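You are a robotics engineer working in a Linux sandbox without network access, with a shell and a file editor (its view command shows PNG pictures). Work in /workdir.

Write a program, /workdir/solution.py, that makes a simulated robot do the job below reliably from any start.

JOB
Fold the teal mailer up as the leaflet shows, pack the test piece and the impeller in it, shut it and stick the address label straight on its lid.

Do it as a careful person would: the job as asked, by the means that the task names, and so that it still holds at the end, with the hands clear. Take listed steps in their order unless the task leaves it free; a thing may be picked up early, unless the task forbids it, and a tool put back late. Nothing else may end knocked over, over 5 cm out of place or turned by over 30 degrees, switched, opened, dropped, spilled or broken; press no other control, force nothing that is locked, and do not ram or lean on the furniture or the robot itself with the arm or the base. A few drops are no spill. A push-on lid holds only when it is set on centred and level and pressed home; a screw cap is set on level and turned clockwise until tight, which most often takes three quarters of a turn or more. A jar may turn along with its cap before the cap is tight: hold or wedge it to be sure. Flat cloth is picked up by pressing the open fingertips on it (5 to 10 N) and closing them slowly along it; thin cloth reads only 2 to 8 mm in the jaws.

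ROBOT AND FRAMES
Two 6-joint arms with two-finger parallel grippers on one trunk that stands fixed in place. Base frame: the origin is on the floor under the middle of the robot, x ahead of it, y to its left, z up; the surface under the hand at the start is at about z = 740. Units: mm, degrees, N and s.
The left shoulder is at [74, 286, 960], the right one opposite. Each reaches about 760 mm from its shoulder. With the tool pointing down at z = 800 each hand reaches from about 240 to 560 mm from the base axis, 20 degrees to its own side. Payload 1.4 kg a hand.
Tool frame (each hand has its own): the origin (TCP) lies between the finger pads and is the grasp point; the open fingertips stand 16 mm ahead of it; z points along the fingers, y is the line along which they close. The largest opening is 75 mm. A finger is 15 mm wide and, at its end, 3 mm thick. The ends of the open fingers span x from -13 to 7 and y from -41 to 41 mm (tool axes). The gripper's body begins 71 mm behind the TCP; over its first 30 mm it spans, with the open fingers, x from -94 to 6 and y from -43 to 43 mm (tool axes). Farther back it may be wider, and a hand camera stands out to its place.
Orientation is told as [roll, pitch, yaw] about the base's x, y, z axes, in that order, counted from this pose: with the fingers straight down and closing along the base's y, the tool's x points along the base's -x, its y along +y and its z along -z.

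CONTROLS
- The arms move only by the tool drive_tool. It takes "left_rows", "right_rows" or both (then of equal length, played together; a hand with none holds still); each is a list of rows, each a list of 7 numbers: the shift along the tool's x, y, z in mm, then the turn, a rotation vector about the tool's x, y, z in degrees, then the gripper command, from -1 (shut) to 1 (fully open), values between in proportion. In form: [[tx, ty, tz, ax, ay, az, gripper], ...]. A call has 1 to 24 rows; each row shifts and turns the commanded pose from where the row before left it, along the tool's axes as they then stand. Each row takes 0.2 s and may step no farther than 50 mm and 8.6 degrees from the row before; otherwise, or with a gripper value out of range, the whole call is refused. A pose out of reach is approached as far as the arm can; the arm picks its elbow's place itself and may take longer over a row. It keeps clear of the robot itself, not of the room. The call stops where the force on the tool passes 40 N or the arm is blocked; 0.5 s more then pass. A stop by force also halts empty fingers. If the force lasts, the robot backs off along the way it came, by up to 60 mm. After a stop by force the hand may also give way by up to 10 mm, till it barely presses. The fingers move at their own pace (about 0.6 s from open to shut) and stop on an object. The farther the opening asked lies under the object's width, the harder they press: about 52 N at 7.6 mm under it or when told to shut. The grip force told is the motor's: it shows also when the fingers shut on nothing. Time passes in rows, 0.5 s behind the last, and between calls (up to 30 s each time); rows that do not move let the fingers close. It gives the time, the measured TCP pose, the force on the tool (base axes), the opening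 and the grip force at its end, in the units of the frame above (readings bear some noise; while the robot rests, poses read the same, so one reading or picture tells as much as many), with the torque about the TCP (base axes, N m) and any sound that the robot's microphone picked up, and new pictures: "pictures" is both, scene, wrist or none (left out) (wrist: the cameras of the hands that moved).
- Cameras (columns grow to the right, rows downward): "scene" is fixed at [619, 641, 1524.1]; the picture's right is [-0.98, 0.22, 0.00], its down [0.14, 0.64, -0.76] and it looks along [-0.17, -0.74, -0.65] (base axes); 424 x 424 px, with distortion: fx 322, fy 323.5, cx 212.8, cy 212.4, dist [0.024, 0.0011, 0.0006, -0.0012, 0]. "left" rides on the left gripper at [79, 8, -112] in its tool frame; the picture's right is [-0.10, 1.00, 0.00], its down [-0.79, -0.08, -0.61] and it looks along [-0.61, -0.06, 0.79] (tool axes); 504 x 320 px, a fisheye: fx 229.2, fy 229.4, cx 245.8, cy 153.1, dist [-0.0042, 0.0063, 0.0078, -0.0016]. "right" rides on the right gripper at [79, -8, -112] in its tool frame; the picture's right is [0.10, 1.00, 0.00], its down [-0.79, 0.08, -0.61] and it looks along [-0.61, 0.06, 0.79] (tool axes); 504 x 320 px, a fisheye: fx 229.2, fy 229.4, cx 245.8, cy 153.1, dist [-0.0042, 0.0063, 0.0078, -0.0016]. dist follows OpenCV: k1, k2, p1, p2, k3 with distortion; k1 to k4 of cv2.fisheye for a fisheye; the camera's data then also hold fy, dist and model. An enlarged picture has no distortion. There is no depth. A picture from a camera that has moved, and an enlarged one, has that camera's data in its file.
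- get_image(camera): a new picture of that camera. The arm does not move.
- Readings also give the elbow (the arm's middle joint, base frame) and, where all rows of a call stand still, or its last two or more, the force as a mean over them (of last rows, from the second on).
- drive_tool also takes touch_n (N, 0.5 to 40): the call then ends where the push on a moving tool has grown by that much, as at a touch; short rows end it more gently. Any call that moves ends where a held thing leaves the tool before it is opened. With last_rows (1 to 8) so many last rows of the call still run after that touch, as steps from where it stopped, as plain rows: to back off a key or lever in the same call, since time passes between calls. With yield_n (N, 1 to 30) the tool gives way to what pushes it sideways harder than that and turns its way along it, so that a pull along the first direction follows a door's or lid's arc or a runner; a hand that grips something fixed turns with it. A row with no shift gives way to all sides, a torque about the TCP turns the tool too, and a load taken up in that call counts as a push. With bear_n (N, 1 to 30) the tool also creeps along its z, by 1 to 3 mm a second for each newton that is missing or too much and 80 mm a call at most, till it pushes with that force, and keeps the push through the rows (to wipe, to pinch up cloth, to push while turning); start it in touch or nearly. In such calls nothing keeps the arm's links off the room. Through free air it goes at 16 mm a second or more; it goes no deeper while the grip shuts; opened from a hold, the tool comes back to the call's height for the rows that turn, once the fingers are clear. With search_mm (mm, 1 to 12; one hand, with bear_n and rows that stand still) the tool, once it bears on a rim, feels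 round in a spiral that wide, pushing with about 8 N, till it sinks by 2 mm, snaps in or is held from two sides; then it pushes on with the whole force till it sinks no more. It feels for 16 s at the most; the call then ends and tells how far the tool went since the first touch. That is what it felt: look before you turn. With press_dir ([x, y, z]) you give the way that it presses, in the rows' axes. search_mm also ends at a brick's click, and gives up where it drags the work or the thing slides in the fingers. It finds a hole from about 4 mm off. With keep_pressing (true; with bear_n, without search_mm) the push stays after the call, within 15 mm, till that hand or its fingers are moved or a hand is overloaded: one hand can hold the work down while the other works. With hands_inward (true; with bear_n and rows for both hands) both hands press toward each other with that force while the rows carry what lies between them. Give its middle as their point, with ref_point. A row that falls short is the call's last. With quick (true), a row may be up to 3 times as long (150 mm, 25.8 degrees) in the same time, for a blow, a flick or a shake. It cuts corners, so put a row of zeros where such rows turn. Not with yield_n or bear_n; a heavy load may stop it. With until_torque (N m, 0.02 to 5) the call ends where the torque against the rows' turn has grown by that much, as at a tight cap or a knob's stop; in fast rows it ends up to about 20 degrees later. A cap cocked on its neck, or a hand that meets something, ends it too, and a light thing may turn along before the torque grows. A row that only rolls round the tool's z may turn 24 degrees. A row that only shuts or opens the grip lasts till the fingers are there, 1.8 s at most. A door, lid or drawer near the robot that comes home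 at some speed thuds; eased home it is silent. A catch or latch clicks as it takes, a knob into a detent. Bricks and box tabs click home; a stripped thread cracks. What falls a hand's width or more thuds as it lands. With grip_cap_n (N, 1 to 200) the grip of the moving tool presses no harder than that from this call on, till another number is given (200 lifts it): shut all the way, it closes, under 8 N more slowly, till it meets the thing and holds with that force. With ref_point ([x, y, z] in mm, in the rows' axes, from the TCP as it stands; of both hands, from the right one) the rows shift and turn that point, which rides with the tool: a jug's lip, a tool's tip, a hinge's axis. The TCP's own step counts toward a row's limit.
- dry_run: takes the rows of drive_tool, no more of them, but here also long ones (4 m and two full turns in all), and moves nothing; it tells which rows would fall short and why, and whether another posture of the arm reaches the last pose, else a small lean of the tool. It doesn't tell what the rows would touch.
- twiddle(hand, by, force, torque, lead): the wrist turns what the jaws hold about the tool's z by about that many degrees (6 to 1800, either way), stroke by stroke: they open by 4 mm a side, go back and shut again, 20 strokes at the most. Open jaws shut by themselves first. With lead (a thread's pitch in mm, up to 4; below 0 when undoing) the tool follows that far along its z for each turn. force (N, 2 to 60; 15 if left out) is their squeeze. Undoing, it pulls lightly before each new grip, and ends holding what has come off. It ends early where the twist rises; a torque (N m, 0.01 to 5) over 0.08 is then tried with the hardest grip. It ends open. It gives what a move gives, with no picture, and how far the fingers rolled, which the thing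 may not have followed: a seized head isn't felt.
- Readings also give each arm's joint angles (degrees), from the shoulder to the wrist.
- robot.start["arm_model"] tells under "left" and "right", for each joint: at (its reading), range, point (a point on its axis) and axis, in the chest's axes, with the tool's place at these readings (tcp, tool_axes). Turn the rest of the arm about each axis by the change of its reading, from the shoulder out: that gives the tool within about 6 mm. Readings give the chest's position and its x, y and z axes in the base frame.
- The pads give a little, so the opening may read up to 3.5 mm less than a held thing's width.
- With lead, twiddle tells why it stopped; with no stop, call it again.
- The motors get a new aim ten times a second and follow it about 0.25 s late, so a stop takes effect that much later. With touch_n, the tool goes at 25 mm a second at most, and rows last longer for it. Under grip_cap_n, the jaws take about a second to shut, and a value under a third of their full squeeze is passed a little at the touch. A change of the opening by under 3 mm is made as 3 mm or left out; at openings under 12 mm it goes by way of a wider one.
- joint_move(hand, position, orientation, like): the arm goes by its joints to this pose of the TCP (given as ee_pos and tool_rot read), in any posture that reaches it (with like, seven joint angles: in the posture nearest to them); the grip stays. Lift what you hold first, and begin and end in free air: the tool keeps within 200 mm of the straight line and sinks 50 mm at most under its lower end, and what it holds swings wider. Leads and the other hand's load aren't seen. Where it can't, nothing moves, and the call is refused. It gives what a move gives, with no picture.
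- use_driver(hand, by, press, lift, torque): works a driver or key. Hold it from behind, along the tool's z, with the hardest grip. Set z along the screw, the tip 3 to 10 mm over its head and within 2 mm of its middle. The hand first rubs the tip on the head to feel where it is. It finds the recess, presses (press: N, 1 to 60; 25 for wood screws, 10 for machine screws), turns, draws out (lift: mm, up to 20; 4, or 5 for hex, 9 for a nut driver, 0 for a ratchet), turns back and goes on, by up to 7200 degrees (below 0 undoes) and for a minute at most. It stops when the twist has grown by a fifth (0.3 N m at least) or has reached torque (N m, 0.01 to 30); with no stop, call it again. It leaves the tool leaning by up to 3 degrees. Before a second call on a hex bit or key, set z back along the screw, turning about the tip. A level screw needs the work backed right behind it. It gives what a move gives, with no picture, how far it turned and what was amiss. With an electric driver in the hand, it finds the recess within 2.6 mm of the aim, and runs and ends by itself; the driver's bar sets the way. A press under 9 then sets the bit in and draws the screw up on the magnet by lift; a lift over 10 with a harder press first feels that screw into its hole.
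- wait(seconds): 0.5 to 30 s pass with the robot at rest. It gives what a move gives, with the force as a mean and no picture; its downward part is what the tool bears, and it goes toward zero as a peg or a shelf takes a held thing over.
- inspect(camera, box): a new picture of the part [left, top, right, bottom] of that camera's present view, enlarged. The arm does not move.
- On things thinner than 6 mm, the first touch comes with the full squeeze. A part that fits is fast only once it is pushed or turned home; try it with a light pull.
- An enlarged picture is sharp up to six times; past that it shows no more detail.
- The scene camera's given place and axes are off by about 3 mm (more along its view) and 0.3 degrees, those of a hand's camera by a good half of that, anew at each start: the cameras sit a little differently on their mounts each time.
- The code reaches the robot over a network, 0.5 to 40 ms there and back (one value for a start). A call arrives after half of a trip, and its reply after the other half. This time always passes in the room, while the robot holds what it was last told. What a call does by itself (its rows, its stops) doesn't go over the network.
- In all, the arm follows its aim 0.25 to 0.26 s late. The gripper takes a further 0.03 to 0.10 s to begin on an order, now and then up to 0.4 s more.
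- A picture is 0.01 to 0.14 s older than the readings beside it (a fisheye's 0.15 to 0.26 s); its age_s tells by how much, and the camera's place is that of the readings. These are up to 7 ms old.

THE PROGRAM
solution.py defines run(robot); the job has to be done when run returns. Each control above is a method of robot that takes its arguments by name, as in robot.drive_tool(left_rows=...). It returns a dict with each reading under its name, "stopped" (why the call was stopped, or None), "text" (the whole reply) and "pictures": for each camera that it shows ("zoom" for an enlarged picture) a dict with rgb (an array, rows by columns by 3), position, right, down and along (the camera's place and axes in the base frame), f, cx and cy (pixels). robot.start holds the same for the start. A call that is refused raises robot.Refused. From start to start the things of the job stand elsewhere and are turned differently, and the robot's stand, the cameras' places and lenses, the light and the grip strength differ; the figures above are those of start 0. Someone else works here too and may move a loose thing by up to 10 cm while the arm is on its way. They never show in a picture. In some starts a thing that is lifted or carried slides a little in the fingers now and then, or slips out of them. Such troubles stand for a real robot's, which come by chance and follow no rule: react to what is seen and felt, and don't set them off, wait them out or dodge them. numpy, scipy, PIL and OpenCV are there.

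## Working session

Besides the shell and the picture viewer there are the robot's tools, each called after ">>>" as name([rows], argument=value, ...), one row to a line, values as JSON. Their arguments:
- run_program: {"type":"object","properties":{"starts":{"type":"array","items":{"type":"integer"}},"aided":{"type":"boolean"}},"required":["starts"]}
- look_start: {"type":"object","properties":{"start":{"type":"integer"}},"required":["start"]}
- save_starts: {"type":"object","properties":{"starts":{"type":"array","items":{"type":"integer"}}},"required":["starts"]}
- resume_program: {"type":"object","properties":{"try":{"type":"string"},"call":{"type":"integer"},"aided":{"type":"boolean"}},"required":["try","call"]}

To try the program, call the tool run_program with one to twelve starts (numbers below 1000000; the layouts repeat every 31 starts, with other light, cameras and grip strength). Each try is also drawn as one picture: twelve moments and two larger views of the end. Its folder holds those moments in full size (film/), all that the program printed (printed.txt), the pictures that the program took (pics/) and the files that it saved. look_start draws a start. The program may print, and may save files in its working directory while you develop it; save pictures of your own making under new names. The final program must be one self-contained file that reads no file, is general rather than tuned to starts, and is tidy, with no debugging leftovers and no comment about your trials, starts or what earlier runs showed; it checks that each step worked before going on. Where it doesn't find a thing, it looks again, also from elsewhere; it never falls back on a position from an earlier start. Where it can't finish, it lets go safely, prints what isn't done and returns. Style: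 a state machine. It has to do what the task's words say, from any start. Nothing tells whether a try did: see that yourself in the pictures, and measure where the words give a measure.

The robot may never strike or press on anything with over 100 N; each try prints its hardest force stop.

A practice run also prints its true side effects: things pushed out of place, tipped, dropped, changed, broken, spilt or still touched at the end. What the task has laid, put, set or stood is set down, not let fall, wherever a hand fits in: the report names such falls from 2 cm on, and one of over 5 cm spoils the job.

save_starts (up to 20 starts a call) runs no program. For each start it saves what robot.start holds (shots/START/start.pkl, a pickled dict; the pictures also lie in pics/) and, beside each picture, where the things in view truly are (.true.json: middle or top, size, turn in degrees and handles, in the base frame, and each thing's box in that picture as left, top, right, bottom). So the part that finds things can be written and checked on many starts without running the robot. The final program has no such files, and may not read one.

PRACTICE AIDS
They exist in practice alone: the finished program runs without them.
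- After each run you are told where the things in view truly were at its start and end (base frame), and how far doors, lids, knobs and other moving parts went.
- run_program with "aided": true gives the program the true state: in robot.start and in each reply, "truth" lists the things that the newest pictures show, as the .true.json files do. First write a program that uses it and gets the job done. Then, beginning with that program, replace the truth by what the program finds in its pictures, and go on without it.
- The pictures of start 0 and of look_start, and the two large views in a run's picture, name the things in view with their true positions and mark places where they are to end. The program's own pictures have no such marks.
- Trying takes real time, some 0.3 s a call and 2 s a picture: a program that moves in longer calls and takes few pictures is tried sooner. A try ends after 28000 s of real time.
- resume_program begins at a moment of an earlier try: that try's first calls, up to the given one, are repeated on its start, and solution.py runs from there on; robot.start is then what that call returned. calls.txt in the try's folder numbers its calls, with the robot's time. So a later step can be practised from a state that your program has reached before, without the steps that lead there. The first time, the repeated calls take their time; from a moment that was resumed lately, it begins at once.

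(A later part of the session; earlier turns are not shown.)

```bash
cd /workdir && cat fin/c_x_find.py fin/d_mot.py fin/e_cal.py
```

```text
class Part(Block):
    """The test piece or the impeller."""

    def __init__(self, place, yaw=0):
        super().__init__((-26, -26, 0), (26, 26, 18), np.array([place[0], place[1], TABLE]), yaw)


def ring(inner, outer, step):
    """A kernel that takes the mean between two radii."""
    line = np.arange(-int(outer / step), int(outer / step) + 1) * step
    radius = np.hypot(*np.meshgrid(line, line))
    inside = ((radius >= inner) & (radius <= outer)).astype('f4')
    return inside / inside.sum()


def table_tones(plan):
    """Where a plan has the table's hue, and how much warmer and brighter it is than the table nearby."""
    red, green, blue = np.moveaxis(plan.rgb + 5, -1, 0)
    warmth, bright = (red - blue) / (red + blue), np.log(red + green + blue)
    bare = (plan.seen & (warmth > 0.03) & (warmth < 0.16)).astype('f4')
    nearby = cv2.GaussianBlur(bare, (0, 0), 25) + 1e-6
    return bare, *(image - cv2.GaussianBlur(image * bare, (0, 0), 25) / nearby for image in (warmth, bright))


def is_bare(view, place, radius=52):
    plan = Plan(view, TABLE, *((middle - radius, middle + radius) for middle in place[:2]), 2.5)
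    bare, _, brighter = table_tones(plan)
    return np.mean(bare * (abs(brighter) < 0.35)) > 0.93


def find_part(view, name):
    """Where that part seems to be, and how sure that is, from 0 to 1."""
    plan = Plan(view, TABLE + 10, (130, 760), (-150, 700), 2.5)
    bare, warmer, brighter = table_tones(plan)
    teal = plan.draw(view.evidence('teal')) > -0.9
    if name == 'impeller':
        mark = np.clip((warmer - 0.06) / 0.1, 0, 1)
    else:
        mark = np.clip(np.maximum(-warmer / 0.04, brighter / 0.25) - 0.4, 0, 1) * (brighter > -0.55) * (warmer < 0.03) * ~teal

    def mean(image, inner, outer):
        return cv2.filter2D((image * plan.seen).astype('f4'), -1, ring(inner, outer, plan.step))

    score = (mean(mark, 0, 27) - mean(mark, 40, 54)) * np.minimum(mean((bare > 0) | teal, 40, 54) / 0.7, 1)
    score *= mean(1, 0, 38) > 0.98
    place = plan.peak(cv2.GaussianBlur(score, (0, 0), 1.5))
    if name == 'impeller':
        return Part(place), score.max()

    def contrast(x):
        """The step in colour across the sides of a square."""
        sides = np.array([(26 + depth, along, 0) for depth in (-3, 3) for along in range(-21, 22, 6)])
        pixels = view.pixels(place + [x[0], x[1], 0] + np.array([sides @ rot(EZ, -x[2] - 90 * k) for k in range(4)]))
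        colour = np.log(np.stack([view.sample(view.rgb[..., c], pixels) for c in (0, 2)]) + 5)
        red_step, blue_step = (colour[..., :8] - colour[..., 8:])
        return -np.sqrt(np.minimum(abs(blue_step) + 3 * np.maximum(blue_step - red_step, 0), 0.7).mean(1)).mean() ** 2

    x, cost = min((descend(contrast, np.array([0, 0, yaw]), [3, 3, 6], 2) for yaw in range(0, 90, 15)),
                  key=lambda trial: trial[1])
    return Part(place + [x[0], x[1], 0], x[2]), score.max() * min(-cost / 0.3, 1)


FEEDER_TOP = TABLE + 75


def find_label(view):
    """The label on its feeder, and how sure that is, from 0 to 1."""
    plan = Plan(view, FEEDER_TOP, (100, 760), (-680, 0), 4.0)
    grey = np.log(plan.rgb.max(2) + 5).astype('f4')
    dark = np.clip((np.percentile(grey[plan.seen], 70) - grey - 0.2) / 0.2, 0, 1) * plan.seen
    light = (1 - dark) * plan.seen * (abs(plan.rgb[..., 0] / (plan.rgb[..., 2] + 1) - 1) < 0.14)
    x, y = np.meshgrid(*[np.arange(-108, 109, plan.step)] * 2, indexing='ij')
    best = -np.inf, None
    for yaw in range(0, 360, 8):
        c, s = cs(yaw)
        across, along, score = c * x + s * y, c * y - s * x, 1
        for image, (left, right, near, far) in ((light, (-28, 28, -14, 43)), (dark, (-56, -34, -8, 48)),
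                                                (dark, (34, 56, -8, 48)), (dark, (-56, 56, 50, 86))):
            patch = ((left < across) & (across < right) & (near < along) & (along < far)).astype('f4')
            score = score * cv2.filter2D(image.astype('f4'), -1, patch / patch.sum())
        if score.max() > best[0]:
            best = score.max(), Label(**dict(zip('xyz', plan.peak(score))), yaw=wrap(yaw))
    return fit(best[1], [view], dict(x=5, y=5, yaw=4), search=False)[0], best[0]


# ------------------------------------------------------------------ motion

STIFFNESS = np.array([80, 80, 80, 10, 10, 10.0])            # N m per radian
FRICTION = np.array([0.25, 0.85, 0.55, 0.6, 0.6, 0.36])     # how far a moving joint trails its aim
PLAY = np.array([0.15, 0.05, 0, 0.03, 0.05, 0.03])
FLEX = np.array([0.15, 0.06, 0.1, 0.06, 0.075, 0.09])       # share of a joint's give that its motor misses
GAZE = unit([-0.28, 0, 1])                                  # middle of a hand camera's free view, in tool axes


class Way:
    """Where the tool's point 'at' is to be, with the opening of the jaws and the load to exert there."""

    def __init__(self, tip, R, gap=None, force=NOUGHT, at=(1, 0, 16), torque=NOUGHT):
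        self.tip, self.R, self.gap, self.force, self.at, self.torque = tip, R, gap, force, np.array(at), torque
        self.p = tip - R @ at

    def but(self, shift=0, **changes):
        kept = dict(tip=self.tip + shift, R=self.R, force=self.force, at=self.at, torque=self.torque)
        return Way(**{**kept, **changes})

    def free(self, shift=0, gap=None):
        return Way(self.tip + shift, self.R, gap, at=self.at)

    def back(self, distance, gap=None):
        return self.free(-distance * self.R[:, 2], gap)

    def jaws(self, gap, rows=3):
        """Stay here while the jaws go to that opening."""
        return [self.but(gap=gap)] * rows

    def toward(self, goal, share):
        start = self.p + self.R @ goal.at
        return Way(start + (goal.tip - start) * share,
                   self.R @ from_vector(to_vector(self.R.T @ goal.R) * share), at=goal.at)

    def wrench(self):
        return np.r_[self.force, np.cross(self.R @ self.at, self.force) / 1000 + self.torque]


def finger(R, direction, gap):
    """The tip of the finger that lies toward that direction, in tool axes."""
    return 1, np.sign(np.dot(R[:, 1], direction)) * gap / 2, 16


class Arm:
    """One arm's readings, its last command, and a model of its soft joints."""

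    def __init__(self, name, start):
        self.name, self.error, self.slip = name, np.zeros(18), np.zeros(6)
        self.read(start)
        self.halt()
        self.gap, self.load = min(self.opening, 75), np.zeros((0, 4))
        picture, (p, R) = start['pictures'][name], self.reading
        self.eye, self.eye_axes = (picture['position'] - p) @ R, R.T @ camera_axes(picture)

    def read(self, reply):
        turn = Rotation.from_euler('xyz', reply[self.name + '_tool_rot'], degrees=True).as_matrix()
        self.reading = np.array(reply[self.name + '_ee_pos']), turn * [-1, 1, -1]
        self.opening = reply[self.name + '_finger_gap']

    def halt(self):
        self.command = self.reading
        self.way, self.travelled = Way(*self.pose(), at=NOUGHT), False

    def take_stock(self):
        """A free arm at rest shows where its command really stands."""
        p, R = self.command
        shown = chain(self.name, inverse(self.name, *self.reading) + FRICTION * self.slip)
        self.command = p + 0.35 * (shown[0] - p), R @ from_vector(0.35 * to_vector(R.T @ shown[1]))

    def strain(self):
        """The motors' angles, and how far they fall short of their aim beyond friction."""
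        q = inverse(self.name, *self.reading)
        return q, inverse(self.name, *self.command) - q - FRICTION * self.slip

    def angles(self):
        q, short = self.strain()
        return q - PLAY * self.slip - FLEX * short

    def pose(self):
        return true_pose(self.name, self.angles(), self.error)

    def tip(self):
        p, R = self.pose()
        return p + R @ self.way.at

    def camera(self, q, error):
        p, R = true_pose(self.name, q, error)
        turn = R @ from_vector(error[15:])
        return p + R @ error[12:15] + turn @ self.eye, turn @ self.eye_axes

    def tip_jacobian(self):
        J = jacobian(self.name, self.strain()[0])
        return J[:3] + np.cross(J[3:].T, self.reading[1] @ self.way.at / 1000).T

    def push(self):
        """The force that the fingertip exerts."""
        return np.linalg.lstsq(self.tip_jacobian().T / (STIFFNESS * np.radians(FRICTION))[:, None],
                               self.strain()[1] / FRICTION, rcond=None)[0]

    def give(self, direction):
        """By how many mm the fingertip yields to each newton along that direction."""
        return 1000 * np.sum((direction @ self.tip_jacobian()) ** 2 * (1 + FLEX) / STIFFNESS)

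    def ease(self, way):
        return margin(true_inverse(self.name, way.p, way.R, self.error))

    def joints(self, way):
        """Joint angles for a way point; near a limit of the wrist the tool leans and its tip stays."""
        R = way.R
        for _ in range(8):
            q = true_inverse(self.name, way.tip - R @ way.at, R, self.error)
            if q is None or margin(q) > 3:
                break
            R = true_pose(self.name, np.clip(q, JOINT_LOW + 4, JOINT_HIGH - 4), self.error)[1]
        if margin(q) < 0.5 or norm(to_vector(R.T @ way.R)) > 20:
            raise Snag(f'the {self.name} hand cannot reach {way.tip.round()}')
        return q

    def balls(self, q, gap):
        """Centres and radii of the arm and of what it carries."""
        centres, radii = bulk(self.name, q, gap, self.error)
        if len(self.load):
            p, R = true_pose(self.name, q, self.error)
            return np.vstack([centres, self.load[:, :3] @ R.T + p]), np.r_[radii, self.load[:, 3]]
        return centres, radii

    def rows(self, steps):
        """Rows that lead the joints through (angles, wrench, gap) steps, allowing for friction and give."""
        rows, before = [], self.angles_wanted
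        for q, wrench, gap in steps:
            self.slip = np.clip(self.slip + (q - before) / 0.15, -1, 1)
            lead = np.degrees(jacobian(self.name, q).T @ wrench / STIFFNESS) * (1 + FLEX)
            aim = np.clip(q + (FRICTION + PLAY) * self.slip + lead, JOINT_LOW + 0.5, JOINT_HIGH - 0.5)
            (p, R), (next_p, next_R) = self.command, chain(self.name, aim)[:2]
            shift, turn = (next_p - p) @ R, to_vector(R.T @ next_R)
            share = 1 / max(1, norm(shift) / 49.9, norm(turn) / 8.55)
            rows.append([*map(float, np.r_[shift, turn] * share), float(gap / 37.5 - 1)])
            self.command, before = (p + R @ shift * share, R @ from_vector(turn * share)), q
        self.angles_wanted = before
        return rows


class Rig:
    """Moves both arms and takes pictures; things holds what the arms have to keep clear of."""

    def __init__(self, robot):
        self.robot, self.arms = robot, {hand: Arm(hand, robot.start) for hand in SIDE}
        self.scene = {key: value for key, value in robot.start['pictures']['scene'].items() if key != 'rgb'}
        self.scene_error, self.things, self.spare, self.heard = np.zeros(6), dict(ROOM), 45, ''
        self.chance = np.random.default_rng(0)

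    def call(self, name, **arguments):
        try:
            reply = getattr(self.robot, name)(**arguments)
        except self.robot.Refused as refusal:
            for arm in self.arms.values():
                arm.halt()
            raise Snag(f'{name} was refused: {refusal}')
        if 'left_ee_pos' in reply:
            for arm in self.arms.values():
                arm.read(reply)
        self.heard += str(reply.get('heard', ''))
        return reply

    def wait(self, seconds):
        self.call('wait', seconds=seconds)

    def settle(self):
        """Wait till the arms have stopped swinging."""
        for _ in range(6):
            before = [arm.reading[0] for arm in self.arms.values()]
            self.wait(0.5)
            if max(norm(arm.reading[0] - p) for arm, p in zip(self.arms.values(), before)) < 1:
                break
        for arm in self.arms.values():
            if arm.travelled:
                arm.take_stock()
            arm.travelled = False

    def play(self, steps, **options):
        done, count = 0, len(next(iter(steps.values())))
        while done < count:
            reply = self.call('drive_tool', **options, **{
                hand + '_rows': self.arms[hand].rows(steps[hand][done:done + 24]) for hand in steps})
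            trouble = reply['stopped'] or ' '.join(str(reply[key]) for key in reply if 'reach' in key)
            if 'left the tool' in trouble:
                for hand in steps:
                    self.arms[hand].command = self.arms[hand].reading
                done += int(trouble.split('row ')[1].split()[0]) - 1
            elif trouble:
                for hand in steps:
                    self.arms[hand].halt()
                raise Snag(trouble)
            else:
                done += 24

    def go(self, paths, step=20, turn=5, **options):
        """Move each hand straight from way point to way point; the hands pass theirs together."""
        ways = {hand: self.arms[hand].way for hand in paths}
        gaps = {hand: self.arms[hand].gap for hand in paths}
        steps = {hand: [] for hand in paths}
        for i in range(max(map(len, paths.values()))):
            legs = {hand: (ways[hand], path[min(i, len(path) - 1)]) for hand, path in paths.items()}
            count = int(0.99 + max(max(0.1, norm(b.p - a.p) / step, norm(to_vector(a.R.T @ b.R)) / turn
                                       + norm(b.force - a.force) / 5 + norm(b.torque - a.torque))
                                   for a, b in legs.values()))
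            for hand, (a, b) in legs.items():
                ways[hand], gaps[hand] = b, gaps[hand] if b.gap is None else b.gap
                steps[hand] += [(self.arms[hand].joints(a.toward(b, share)),
                                 a.wrench() * (1 - share) + b.wrench() * share, gaps[hand])
                                for share in np.arange(1, count + 1) / count]
        for hand in paths:
            arm = self.arms[hand]
            arm.angles_wanted, arm.way, arm.gap, arm.travelled = arm.joints(arm.way), ways[hand], gaps[hand], False
        self.play(steps, **options)

    def press_on(self, hand, direction, goal, limit):
        """Raise the push along direction, up to limit, till the fingertip has come as far as goal."""
        arm = self.arms[hand]
        for _ in range(3):
            short, push = direction @ (goal - arm.tip()), direction @ arm.way.force
            if short < 0.7 or push > limit - 0.5:
                break
            more = min(1.2 * short / arm.give(direction), limit - push)
            self.go({hand: [arm.way.but(force=arm.way.force + more * direction)]})

    def clearances(self, hand, postures, gap, ignore=()):
        """For each posture, the distance to the nearest thing; also the centres of the arm's balls."""
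        arm, other = self.arms[hand], self.arms[OTHER[hand]]
        centres, radii = (np.array(v) for v in zip(*(arm.balls(q, gap) for q in postures)))
        points, (others, sizes) = centres.reshape(-1, 3), other.balls(other.angles(), other.gap)
        nearest = np.min([thing.distance(points) for name, thing in self.things.items() if name not in ignore], 0)
        if other.name not in ignore:
            nearest = np.minimum(nearest, (cdist(points, others) - sizes).min(1))
        return (nearest.reshape(radii.shape) - radii)[:, 8:].min(1), centres

    def clearance(self, hand, way, ignore=()):
        """The room round a hand at that way point; below 0 if it is blocked or out of reach."""
        arm = self.arms[hand]
        if arm.ease(way) < 3:
            return -99
        return self.clearances(hand, [arm.joints(way)], arm.gap if way.gap is None else way.gap, ignore)[0][0]

    def apart(self, **ways):
        """The room between the arms with the hands at those way points."""
        (a, size_a), (b, size_b) = (arm.balls(arm.joints(ways[hand]), 0) for hand, arm in self.arms.items())
        return np.min(cdist(a, b) - size_a[:, None] - size_b)

    def route(self, hand, start, goal, gap):
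        """Postures, a row apart, that lead from start to goal clear of everything."""
        ends, places = self.clearances(hand, [start, goal], gap)
        best, best_slack = None, -np.inf
        for attempt in range(120):
            size = attempt ** 0.5
            detour = size * (self.chance.normal(size=(2, 6)) * [2, 2, 2, 3, 3, 3] + [0, -2.5, -1.5, 2, 0, 0])
            corners = [start, *np.clip([start, goal] + detour, JOINT_LOW + 5, JOINT_HIGH - 5), goal]
            postures = []
            for a, b in zip(corners, corners[1:]) if attempt else [(start, goal)]:
                poses = [chain(hand, q) for q in np.linspace(a, b, 5)]
                rows = max(abs(b - a).max() / 8, *(4 * max(norm(v[0] - u[0]) / 45, norm(to_vector(u[1].T @ v[1])) / 7.5)
                                                   for u, v in zip(poses, poses[1:])))
                paces = np.convolve(np.ones(int(rows) + 1), np.ones(3))
                postures += list(a + np.outer(np.cumsum(paces) / paces.sum(), b - a))
            room, centres = self.clearances(hand, postures, gap)
            away = norm(centres[:, None] - places, axis=-1)[..., -32:].mean(-1)
            slack = np.min(room - np.minimum(self.spare, (ends - 1 + 0.15 * away).min(1)))
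            if slack > best_slack:
                best, best_slack = postures, slack
            if slack >= 0:
                break
        if best_slack < -0.6 * self.spare:
            raise Snag(f'the {hand} arm finds no free way')
        return best

    def travel(self, hand, way):
        """Go to a way point through free air."""
        arm = self.arms[hand]
        start, gap = arm.joints(arm.way), arm.gap if way.gap is None else way.gap
        postures = self.route(hand, start, arm.joints(way), max(gap, arm.gap))
        arm.angles_wanted, arm.way, arm.gap = start, way, gap
        self.play({hand: [(q, np.zeros(6), gap) for q in postures]})
        arm.travelled = True

    def viewing(self, hand, target, R, distance):
        """The way point from which the hand's camera has target in the middle of its free view."""
        return Way(target - distance * R @ GAZE, R, 0, at=self.arms[hand].eye)

    def face(self, hand, target, heading, pitch, distance):
        """Bring an empty hand's camera to look at target, as nearly along heading and pitch as it can."""
        arm, wanted = self.arms[hand], pointing(heading, pitch, 0)[:, 2]
        here, options = arm.angles(), []
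        for turn, tilt, roll, far in itertools.product(
                range(-75, 76, 15), range(-30, 31, 15), range(0, 360, 45), (distance, distance + 70)):
            way = self.viewing(hand, target, pointing(heading + turn, pitch + tilt, roll), far)
            q = true_inverse(hand, way.p, way.R, arm.error)
            if margin(q) > 6:
                cost = 60 * norm(way.R @ GAZE - wanted) + 0.1 * abs(q - here).max() + 0.15 * far
                options.append((cost, len(options), way))
        for _, _, way in sorted(options):
            if self.clearance(hand, way) > self.spare + 10:
                return self.travel(hand, way)
        raise Snag(f'the {hand} camera finds no place to look from')

    def scene_camera(self, picture, error):
        return picture['position'] + error[:3], from_vector(error[3:]) @ camera_axes(picture)

    def view(self, camera, target=None, radius=290):
        """A new picture; that of the scene camera is enlarged round target, if one is given."""
        if target is None or camera != 'scene':
            picture = self.call('get_image', camera=camera)['pictures'][camera]
        else:
            p = (target - self.scene['position']) @ camera_axes(self.scene)
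            half = np.clip(self.scene['f'] * radius / p[2], 36, 211)
            centre = np.clip(project(self.scene, p), half, 2 * self.scene['cx'] - half - 4)
            box = np.r_[centre - half, centre + half].astype(int).tolist()
            picture = self.call('inspect', camera='scene', box=box)['pictures']['zoom']
        own = self.arms.get(camera)
        view = View(picture, *(own.camera(own.angles(), own.error) if own else
                               self.scene_camera(picture, self.scene_error)))
        for arm in self.arms.values():
            view.hide_gripper(*arm.pose(), arm.opening, 3)
            if arm is not own:
                centres, radii = arm.balls(arm.angles(), arm.opening)
                view.hide_balls(centres[:80], radii[:80])
        return view


# ------------------------------------------------------------- calibration

# Spread of an arm's errors: its joints' zeros, shift and lean of its mount, shift and lean of its camera.
ARM_SPREAD = [0.5, 0.7, 0.7, 3, 2, 2, 15, 5, 5, 0.6, 1, 0.4, 1.5, 1.5, 2, 0.15, 0.15, 0.15]
SCENE_SPREAD = [4, 4, 4, 0.3, 0.3, 0.3]
BLANK_MIDDLE = (0, 45, 0)


class Sighting:
    """The flat mailer's outline in one picture; camera gives the camera's place for a set of errors."""

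    def __init__(self, view, blank, camera):
        self.picture, self.camera = view.picture, camera
        blank, _, _ = fit(blank, [view], dict(x=25, y=25, yaw=6, z=12))
        blank, _, self.seen = fit(blank, [view], dict(x=10, y=10, z=10, yaw=3, pitch=4, roll=4), search=False)
        index, self.pixels, self.normals, _ = view.edges(blank, 2)
        self.points = (rim_points(blank, view.eye)[index] - blank.origin) @ blank.axes

    def misses(self, blank, error):
        eye, axes = self.camera(error)
        pixels = project(self.picture, (self.points @ blank.axes.T + blank.origin - eye) @ axes)
        return np.sum((pixels - self.pixels) * self.normals, 1)


def calibration_ways(rig, hand, blank, count=13):
    """Poses, as unlike each other as can be, from which a hand's camera sees the flat mailer."""
    arm, found = rig.arms[hand], []
    for _ in range(4000):
        R = pointing(*rig.chance.uniform((-65 - 45 * SIDE[hand], 40, 0), (65 - 45 * SIDE[hand], 95, 360)))
        target = blank.point(*BLANK_MIDDLE) + rig.chance.uniform(-60, 60, 3) * [1, 1, 0]
        way = rig.viewing(hand, target, R, rig.chance.uniform(270, 420))
        q = true_inverse(hand, way.p, R, arm.error)
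        if margin(q) > 10 and q[2] > 25 and way.p[2] > TABLE + 130 and rig.clearance(hand, way) > 50:
            found.append((q, way))
            if len(found) == 150:
                break
    if len(found) < count:
        raise Snag(f'the {hand} camera cannot be brought to the mailer')
    postures = np.array([q for q, _ in found]) * [1, 1, 1, 1, 1, 0.5]
    chosen = [0]
    while len(chosen) < count:
        chosen.append(np.argmax(cdist(postures, postures[chosen]).min(1)))
    here, ways = arm.angles(), []
    while chosen:
        nearest = min(chosen, key=lambda i: abs(found[i][0] - here).max())
        chosen.remove(nearest)
        here = found[nearest][0]
        ways.append(found[nearest][1])
    return ways


def calibrate(rig, blank, pictures, scene_view):
    """Find the errors of the arms and cameras from (angles, view) pairs for each hand.

    Gives the flat mailer's place and the typical miss that is left, in pixels.
    """
    sightings = {'scene': [Sighting(scene_view, blank, lambda error: rig.scene_camera(scene_view.picture, error))]}
    errors = {'scene': np.zeros(6)}
    for hand, arm in rig.arms.items():
        sightings[hand], errors[hand] = [], np.zeros(18)
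        for q, view in pictures[hand]:
            view.eye, view.axes = arm.camera(q, errors[hand])
            sighting = Sighting(view, blank, functools.partial(arm.camera, q))
            if sighting.seen > 0.6 and len(sighting.points) > 60:
                sightings[hand].append(sighting)
                errors[hand], _ = solve(lambda error: np.concatenate([s.misses(blank, error) for s in sightings[hand]]),
                                        errors[hand], ARM_SPREAD, 3, 3)
        if len(sightings[hand]) < 8:
            raise Snag(f'the {hand} camera saw the mailer too seldom')

    def laid(x):
        return blank.but(x=blank['x'] + x[0], y=blank['y'] + x[1], yaw=blank['yaw'] + x[2])

    def misses(x):
        return np.concatenate([sighting.misses(laid(x), error) for camera, error in
                               zip(sightings, np.split(x[3:], [6, 24])) for sighting in sightings[camera]])

    x, _ = solve(misses, np.concatenate([NOUGHT, *errors.values()]), [20, 20, 3] + SCENE_SPREAD + ARM_SPREAD * 2, 1, 5)
    rig.scene_error, rig.arms['left'].error, rig.arms['right'].error = np.split(x[3:], [6, 24])
    for arm in rig.arms.values():
        arm.way = Way(*arm.pose(), at=NOUGHT)
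    return laid(x), np.median(abs(misses(x)))
```

```bash
cd /workdir && cat fin/h_job.py fin/i_crease.py
```

```text
# ------------------------------------------------- the job: getting ready

PARTS = ('test piece', 'impeller')
PLACE = dict(x=8, y=8, yaw=4)
PRESS_SPOTS = [*itertools.product((-55, 0, 55), (-90, -20, 40, 100, 180, 255)), (-200, 0), (200, 0),
               *itertools.product((-115, 115), (-85, 0, 85, 180))]
SEARCH = {'left': [(420, 260), (290, 190), (560, 260), (420, 400), (420, 90), (280, 380), (600, 420), (600, 90),
                   (280, 20), (450, 540)],
          'right': [(400, -380), (280, -380), (520, -380), (420, -240), (400, -500), (280, -240), (560, -240)]}


class Preparing(Rig):
    """Calibrates, finds the things, and lays the flat mailer where both hands can work on it."""

    def __init__(self, robot):
        super().__init__(robot)
        self.last_seen, self.edge, self.views = {}, None, []

    @property
    def mailer(self):
        return self.things['mailer']

    @mailer.setter
    def mailer(self, mailer):
        self.things['mailer'] = mailer

    def suppose(self, **state):
        self.mailer = self.mailer.but(**state)

    def aside(self, hand):
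        self.travel(hand, Way(np.array([320, 400 * SIDE[hand], 970]), pointing(0, 80, 180), 0))

    def look(self, hand, target, heading, pitch, distance):
        self.face(hand, target, heading, pitch, distance)
        self.settle()
        return self.view(hand)

    def measure(self, sigma, *cameras):
        """Fit the mailer to new pictures; if it is not in place, it is looked for farther round."""
        self.settle()
        self.views = views = [self.view(camera, self.mailer.point(0, 30, 40)) for camera in cameras]
        mailer, _, seen = fit(self.mailer, views, sigma)
        if seen < 0.5:
            moved = fit(self.mailer, views, dict(x=50, y=50, yaw=20))[0]
            mailer, _, seen = max((mailer, 0, seen), fit(moved, views, sigma), key=lambda result: result[2])
        if seen < 0.3:
            raise Snag('the mailer is not as it should be')
        self.mailer = mailer

    def rather(self, *states):
        """Whether the last pictures agree better with one of those other states."""
        cost = overlap(self.mailer, self.views)
        return min(cost(self.mailer.but(**state)) for state in states) < cost(self.mailer)

    def spot_blank(self):
        """The flat mailer as the scene camera shows it, and the enlarged view."""
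        blank, seen = find_blank(self.view('scene'))
        if seen < 0.4:
            for hand in SIDE:
                self.travel(hand, Way(np.array([250, 300 * SIDE[hand], 1100]), pointing(0, 70, 180)))
            blank, seen = find_blank(self.view('scene'))
        if seen < 0.4:
            raise Snag('the flat mailer is not to be seen')
        view = self.view('scene', blank.point(*BLANK_MIDDLE))
        return fit(blank, [view], dict(x=5, y=5, yaw=2))[0], view

    def calibrate(self):
        self.things['feeder'] = Block((0, -900, 0), (900, -100, FEEDER_TOP))
        self.mailer, scene_view = self.spot_blank()
        pictures = {hand: [] for hand in SIDE}
        self.aside('right')
        for hand in SIDE:
            for way in calibration_ways(self, hand, self.mailer):
                with contextlib.suppress(Snag):
                    self.travel(hand, way)
                    self.settle()
                    pictures[hand].append((self.arms[hand].angles(), self.view(hand)))
            self.aside(hand)
        blank, _ = self.spot_blank()
        if max(norm(blank.point(0, y, 0) - self.mailer.point(0, y, 0)) for y in (-120, 280)) > 8:
            raise Snag('the mailer was moved')
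        self.mailer, miss = calibrate(self, self.mailer, pictures, scene_view)
        if miss > 1.2:
            raise Snag('the pictures do not agree')
        self.spare = 20

    def seek(self, name, last=None):
        """Look at place after place; what is glimpsed counts once a close look finds it there again."""
        hand = 'right' if name == 'label' else 'left'
        finder = find_label if name == 'label' else functools.partial(find_part, name=name)
        for place in [last] * (last is not None) + [np.array([*xy, TABLE]) for xy in SEARCH[hand]]:
            found, sure = finder(self.look(hand, place, 0, 80, 350))
            for heading in (20, -20):
                if sure < 0.3:
                    break
                glimpsed = found
                found, sure = finder(self.look(hand, glimpsed.origin, heading, 82, 235))
                if sure > 0.5 and norm(found.origin - glimpsed.origin) < 15:
                    return found
        raise Snag(f'the {name} is not to be found')

    def find_feeder(self, last=None):
        self.things['label'] = label = self.seek('label', last)
        self.things['feeder'] = Block((-61, -22, -75), (61, 96, 1), label.origin, label['yaw'])
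        self.edge = max(label.point(x, y, 0)[1] for x in (-60, 60) for y in (-21, 95))

    def find_things(self):
        self.find_feeder()
        self.aside('right')
        for name in PARTS:
            self.part(name)

    def part(self, name):
        if name not in self.things:
            self.things[name] = self.seek(name, self.last_seen.get(name))
        return self.things[name]

    def creasing_place(self):
        return Mailer(x=415, y=np.clip(self.edge + 365, 110, 198), yaw=180)

    def folding_place(self):
        return Mailer(x=420, y=np.clip(self.edge + 325, 55, 182), yaw=-90)

    def packing_place(self):
        return Mailer(x=400, y=np.clip(self.edge + 265, 55, 122), yaw=-90)

    def turning_place(self):
        return np.array([465, max(self.edge + 300, 60), TABLE])

    def grips(self, name, pitches, rolls):
        """The ways in which the left hand can take a part, the best first."""
        part = self.part(name)
        headings = part.yaw + np.arange(0, 360, 90 if name == 'test piece' else 15)
        rated = []
        for heading, pitch, roll in itertools.product(headings, pitches, rolls):
            way = Way(part.origin + 5 * EZ, pointing(heading, pitch, roll), 75)
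            room = min(self.clearance('left', way, (name, 'mailer', 'table')), self.clearance('left', way.back(100, 75)) - 8)
            if room > 6:
                rated.append((min(room, 25) + 0.3 * min(self.arms['left'].ease(way), 30), way))
        return [way for _, way in sorted(rated, key=lambda entry: -entry[0])]

    def pick(self, name, way):
        """Take a part, if it still lies where it was seen."""
        arm = self.arms['left']
        self.travel('left', way.back(100, 75))
        self.last_seen[name] = self.things.pop(name).origin
        self.settle()
        part, sure = find_part(self.view('left'), name)
        if sure < 0.3 or norm(part.origin - self.last_seen[name]) > 22:
            raise Snag(f'the {name} is no longer there')
        self.go({'left': [way.back(25), way.back(8), way, *way.jaws(40), way.free(50 * EZ)]})
        if not 44 < arm.opening < 57:
            raise Snag(f'the {name} is not in the jaws')
        arm.load = np.array([[0, 0, 12, 30]])

    def put(self, name, approach, way, gap, retreat):
        """Set the part in the left hand down."""
        arm = self.arms['left']
        self.travel('left', approach[0])
        if arm.opening > 44:
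            self.go({'left': [*approach[1:], way.free(10 * EZ), way, way.but(force=-2 * EZ)]})
        if arm.opening < 44:
            raise Snag(f'the {name} has slipped out')
        arm.load = arm.load[:0]
        self.go({'left': [*way.jaws(gap), *retreat]})

    def in_the_way(self, place):
        return (norm(place - self.turning_place()) < 320 or place[1] < self.folding_place()['y'] + 300
                or place[0] < 545 and place[1] < self.creasing_place()['y'] + 330)

    def parking_spot(self, name, pitch, roll):
        """A way point over bare table beyond the room that the folding needs, or None."""
        arm, other = self.arms['left'], next(self.part(other) for other in PARTS if other != name)
        for x, y in sorted(itertools.product(range(370, 680, 30), range(350, 620, 30)),
                           key=lambda xy: xy[1] + 0.3 * abs(xy[0] - 560)):
            spot, heading = np.array([x, y, TABLE]), bearing('left', (x, y))
            ways = [Way(spot + 5 * EZ, pointing(heading + turn, pitch, roll), 75) for turn in (0, 90, -90, 180)]
            ways = [way for way in ways if min(arm.ease(way), arm.ease(way.back(80)), arm.ease(way.free(50 * EZ))) > 6
                    and self.clearance('left', way, (name, 'mailer', 'table')) > 20]
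            if (ways and not self.in_the_way(spot) and min(self.mailer.distance(spot[None]), other.distance(spot)) > 75
                    and arm.ease(Way(spot + 40 * rot(EZ, heading) @ EX, pointing(heading, 62, 180))) > 6
                    and is_bare(self.look('left', spot, heading, 70, 280), spot)):
                return ways[0].free(), Part(spot, heading)

    def park(self, name):
        """Set a part down out of the way."""
        if not self.in_the_way(self.part(name).origin) and self.grips(name, [62], [180]):
            return
        for pitch, roll in itertools.product((62, 76, 90), (180, 0)):
            grips = self.grips(name, [pitch], [roll])
            spot = grips and self.parking_spot(name, pitch, roll)
            if spot:
                way, parked = spot
                self.pick(name, grips[0])
                self.put(name, [way.free(50 * EZ)], way, 75, [way.back(80)])
                self.things[name] = parked
                return
        raise Snag(f'the {name} cannot be moved out of the way')

    def slides(self, goal):
        """Rows of places along which the flat mailer may be slid next, the most useful first."""
        blank, middle = self.mailer, self.mailer.point(*BLANK_MIDDLE)
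        turn = wrap(goal['yaw'] - blank['yaw'])
        moves = [(goal.point(*BLANK_MIDDLE) - middle, turn)] * int(abs(turn) < 40)
        moves += [(self.turning_place() - middle, np.clip(turn, -most, most)) for most in (80, 50, 25, 0)]
        moves += [(rot(EZ, heading) @ EX * 70, 0) for heading in (90, 60, 120, 30, 150)]
        things = [thing for name, thing in self.things.items() if name in ('easel', 'feeder', *PARTS)]
        for (shift, turn), share in itertools.product(moves, (1, 0.5)):
            places = []
            for part in np.linspace(0, share, 7):
                yaw = blank['yaw'] + part * turn
                x, y, _ = middle + part * shift - rot(EZ, yaw) @ BLANK_MIDDLE
                places.append(blank.but(x=x, y=y, yaw=yaw))
            room = np.array([[thing.distance(rim_points(place, EZ * 2000)).min() for thing in things] for place in places])
            if norm(shift) + 3 * abs(turn) > 14 and np.all(room >= np.minimum(room[0] - 1, 25)):
                yield places

    def pressing(self, places):
        """Way points for the fingertips of both hands that lead the flat mailer along those places, or None."""
        options = {hand: [] for hand in SIDE}
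        for (hand, arm), spot in itertools.product(self.arms.items(), PRESS_SPOTS):
            tips = np.array([place.point(*spot, 3) for place in places])
            outward = np.diff(tips, axis=0) @ rot(EZ, bearing(hand, tips[3])) @ EX
            # A leaning fingertip digs in when it is pushed forward.
            for R in [pointing(10 * SIDE[hand], 89, 180), pointing(bearing(hand, tips[3]), 68, 180)][:1 + (outward.max() < 2)]:
                ways = [Way(tip, R, 0) for tip in tips]
                if all(way.tip[0] > 325 and min(arm.ease(way), arm.ease(way.free(35 * EZ))) > 8 and arm.joints(way)[2] > 42
                       and self.clearance(hand, way, ('mailer', 'table', OTHER[hand])) > 15 for way in ways[::2]):
                    options[hand].append(ways)
                    break
        pairs = [(min(norm(a.tip - b.tip) for a, b in zip(*pair)), dict(zip(SIDE, pair)))
                 for pair in itertools.product(*options.values())]
        for span, stroke in sorted(pairs, key=lambda pair: abs(pair[0] - 300)):
            if span > 160 and all(self.apart(left=a, right=b) > 25 for a, b in zip(*stroke.values())):
                return stroke

    def lay_out(self):
        """Slide and turn the flat mailer under the fingertips till its front wall is at the left hand."""
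        goal = self.creasing_place()
        self.aside('left')
        self.mailer = self.spot_blank()[0]
        for _ in range(9):
            self.face('left', self.mailer.point(*BLANK_MIDDLE), -40, 75, 340)
            self.measure(dict(x=20, y=20, yaw=10), 'left', 'scene')
            if norm(self.mailer.origin - goal.origin) < 16 and abs(wrap(self.mailer['yaw'] - goal['yaw'])) < 6:
                return
            places, stroke = next((found for places in self.slides(goal) for found in [(places, self.pressing(places))]
                                   if found[1]), (None, None))
            if not stroke:
                break
            paths = {}
            if self.apart(left=stroke['left'][0].free(35 * EZ), right=self.arms['right'].way) < 35:
                self.aside('right')
            for hand, ways in stroke.items():
                self.travel(hand, ways[0].free(35 * EZ, 0))
                moves = np.gradient([way.tip for way in ways], axis=0)
                pulls = 3.5 * moves / np.maximum(norm(moves, axis=1, keepdims=True), 4) - 5 * EZ
                paths[hand] = [ways[0].free(6 * EZ), ways[0], ways[0].but(force=-5 * EZ),
                               *(way.but(force=pull) for way, pull in zip(ways, pulls)),
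                               ways[-1].but(force=-5 * EZ), ways[-1], ways[-1].free(35 * EZ)]
            self.go(paths, step=16)
            self.mailer = places[-1]
        raise Snag('the flat mailer cannot be brought to its place')

    def let_go(self):
        """Ease off, set down what is carried, open the jaws and draw both hands back."""
        for hand, arm in self.arms.items():
            here = Way(*arm.pose(), at=NOUGHT)
            with contextlib.suppress(Snag):
                if len(arm.load) and arm.opening > 44:
                    here = here.free(EZ * min(TABLE + 22 - here.p[2], 0))
                    self.go({hand: [here]}, touch_n=12)
            arm.load, here = arm.load[:0], Way(*arm.pose(), at=NOUGHT)
            with contextlib.suppress(Snag):
                self.go({hand: [here, *here.jaws(min(arm.opening + 22, 75))]}, grip_cap_n=200)
        for hand, arm in self.arms.items():
            for way in (arm.way.back(70), arm.way.back(35), arm.way.free(50 * EZ), arm.way.free(40 * (EX + EZ))):
                with contextlib.suppress(Snag):
                    self.go({hand: [way]})
                    break


# ------------------------------------------- the job: front and back wall

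GRIP_X = 30


def front_grip(m, angle, down=0, torque=0, reared=0, force=NOUGHT, depth=22, under=0):
    """The left hand holding the front wall at angle to the table, with the floor reared about the back crease."""
    (c, s), (cr, sr) = cs(angle), cs(reared)
    tip = m.point(GRIP_X, 56.5 - 113 * cr - depth * c + under * s, 1.5 + 113 * sr + depth * s + under * c)
    return Way(tip, pointing(m['yaw'] + 90, angle, 90), force=m.axes @ force - down * EZ, torque=-torque * m.axes[:, 0])


def back_pin(m):
    """The right hand's fingertips on the flat back wall."""
    return Way(m.point(GRIP_X, 85, 3), pointing(m['yaw'] - 100, 42, -90))


class Creasing(Preparing):
    """Bends the front and the back wall till they stay up."""

    def holds_card(self, hand, what):
        if not 1 < self.arms[hand].opening < 9:
            raise Snag(f'the {what} is not in the {hand} jaws')

    def rear_up(self):
        """With the back wall pinned, a finger pushes on the front edge and carries it up."""
        m, R = self.mailer, pointing(self.mailer['yaw'] + 90, 85, 90)
        pin = back_pin(m)

        def at(y, z, along=0, up=0):
            return Way(m.point(GRIP_X, y, z), R, 40, m.axes @ [0, along, up], finger(R, -m.axes[:, 1], 40))

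        self.travel('left', at(-135, 60))
        self.travel('right', pin.free(70 * EZ, 0))
        self.go({'right': [pin.free(10 * EZ), pin, pin.but(force=-18 * EZ)],
                 'left': [at(-127, 8), at(-126, 0), at(-126, 0, 0, -3)]})
        self.go({'left': [at(-120, 0, 3, -3), at(-120, 0, 6, -3)]}, step=3)
        path = []
        for angle in (2, 5, 10, 15, 20, 25, 30, 35, 40):
            (c, s), lift = cs(angle), 0.3 + crease_moment(angle, 182) / 0.177
            path.append(at(56.5 - 175 * c, 175 * s, 5 * c + lift * s, lift * c - 5 * s))
        self.go({'left': [*path, at(-125, 175 * s), at(-150, 175 * s)]}, step=15)

    def take_front(self):
        """Take the reared front wall, bend the back crease with it, and bring the floor down again."""
        m, R = self.mailer, pointing(self.mailer['yaw'] + 90, 25, 90)
        under = [Way(m.point(GRIP_X, y, z), R, 50, at=finger(R, -EZ, 50))
                 for y, z in ((-150, 70), (-135, 12), (-110, 15), (-75, 30))]
        self.go({'left': under}, turn=8)
        self.go({'left': [front_grip(m, 27, reared=12, under=16).but(gap=0), front_grip(m, 27, reared=12, under=6),
                          *front_grip(m, 27, reared=14).jaws(0)]})
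        self.holds_card('left', 'front wall')

        def reared(angle, push):
            c, s = cs(angle)
            return front_grip(m, angle + 10, 0, 0.1, angle, (0, push * s + 0.1 * angle * c, push * c - 0.1 * angle * s))

        self.go({'left': [reared(angle, (crease_moment(angle, 182) - 0.1) / 0.113) for angle in range(20, 91, 10)]})
        self.wait(2)
        self.go({'left': [reared(70, 2), reared(50, 0).free()]})
        pin = back_pin(m)
        self.go({'right': [pin, pin.free(30 * EZ), Way(m.point(GRIP_X, 345, 130), pin.R)]}, step=40)
        self.go({'left': [front_grip(m, 42, reared=25), front_grip(m, 35, 3), front_grip(m, 35, 10, 0.15)]})
        self.holds_card('left', 'front wall')
        self.suppose(front=35, back=50)

    def bend_back(self, most):
        """Push the back wall over to that angle while the left hand holds the front wall."""
        m = self.mailer

        def at(angle, pitch, more=0):
            c, s = cs(angle)
            push = min(crease_moment(angle, 182), 0.0065 * max(0, angle - 45)) * 850 / 54 + more
            return Way(m.point(GRIP_X, 56.5 + 54 * c + 4 * s, 1.5 + 54 * s - 4 * c), pointing(m['yaw'] - 90, pitch, -90),
                       0, m.axes @ [0, -push * s, push * c])

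        path = [at(angle, pitch) for angle, pitch in ((45, 18), (60, 18), (75, 18), (90, 18), (105, 22), (120, 32),
                                                      (135, 46))] + [at(most, most - 90, 8)]
        self.travel('right', path[0].free(m.axes @ [0, 150, 90], 0))
        self.go({'right': [path[0].free(m.axes @ [0, 12, 4])]}, step=30)
        self.go({'right': path, 'left': [front_grip(m, 35, 12, 0.15, force=-0.3 * EY * (way.force @ m.axes))
                                         for way in path]}, step=10)
        slid = (self.arms['left'].tip() - front_grip(m, 35).tip) @ m.axes[:, 1] * m.axes[:, 1]
        self.press_on('right', unit(path[-1].force), path[-1].tip + slid, 28)
        self.wait(5)
        self.go({'right': [path[-2], at(110, 30).free(), at(80, 25).free(), at(80, 25).free(m.axes @ [0, 60, 30])],
                 'left': [front_grip(m, 35, 8)]}, step=15)
        self.suppose(back=88, **{'back ear' + sign: -32 for sign in SIGN.values()})

    def crease_back(self):
        self.rear_up()
        self.take_front()
        for most in (150, 155, 158):
            self.face('right', self.mailer.point(0, 60, 50), 50, 45, 330)
            self.measure(dict(PLACE, back=10, lid=3, flap=3, front=4), 'right', 'left', 'scene')
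            if self.mailer['back'] > 76:
                return
            self.bend_back(most)
        raise Snag('the back wall does not stay up')

    def bring_round(self):
        """Bend the front wall, and turn the mailer by it till the lid is at the far side."""
        m, goal = self.mailer, self.folding_place()
        self.aside('right')
        self.go({'left': [front_grip(m, angle, 6, 0.7 * crease_moment(angle, 182)) for angle in range(45, 96, 10)]})
        self.wait(1)
        shift, turn = goal.origin + [25, -25, 0] - m.origin, wrap(goal['yaw'] - 22 - m['yaw'])
        places = [m.but(x=m['x'] + share * shift[0], y=m['y'] + share * shift[1], yaw=m['yaw'] + share * turn, front=52)
                  for share in np.linspace(0, 1, 7)]
        self.go({'left': [front_grip(place, 62, 3, 0.05) for place in places]}, turn=7)
        self.holds_card('left', 'front wall')
        self.mailer, way = places[-1], front_grip(places[-1], 52)
        self.go({'left': [way, *way.jaws(40, 2), way.back(70)]})
```

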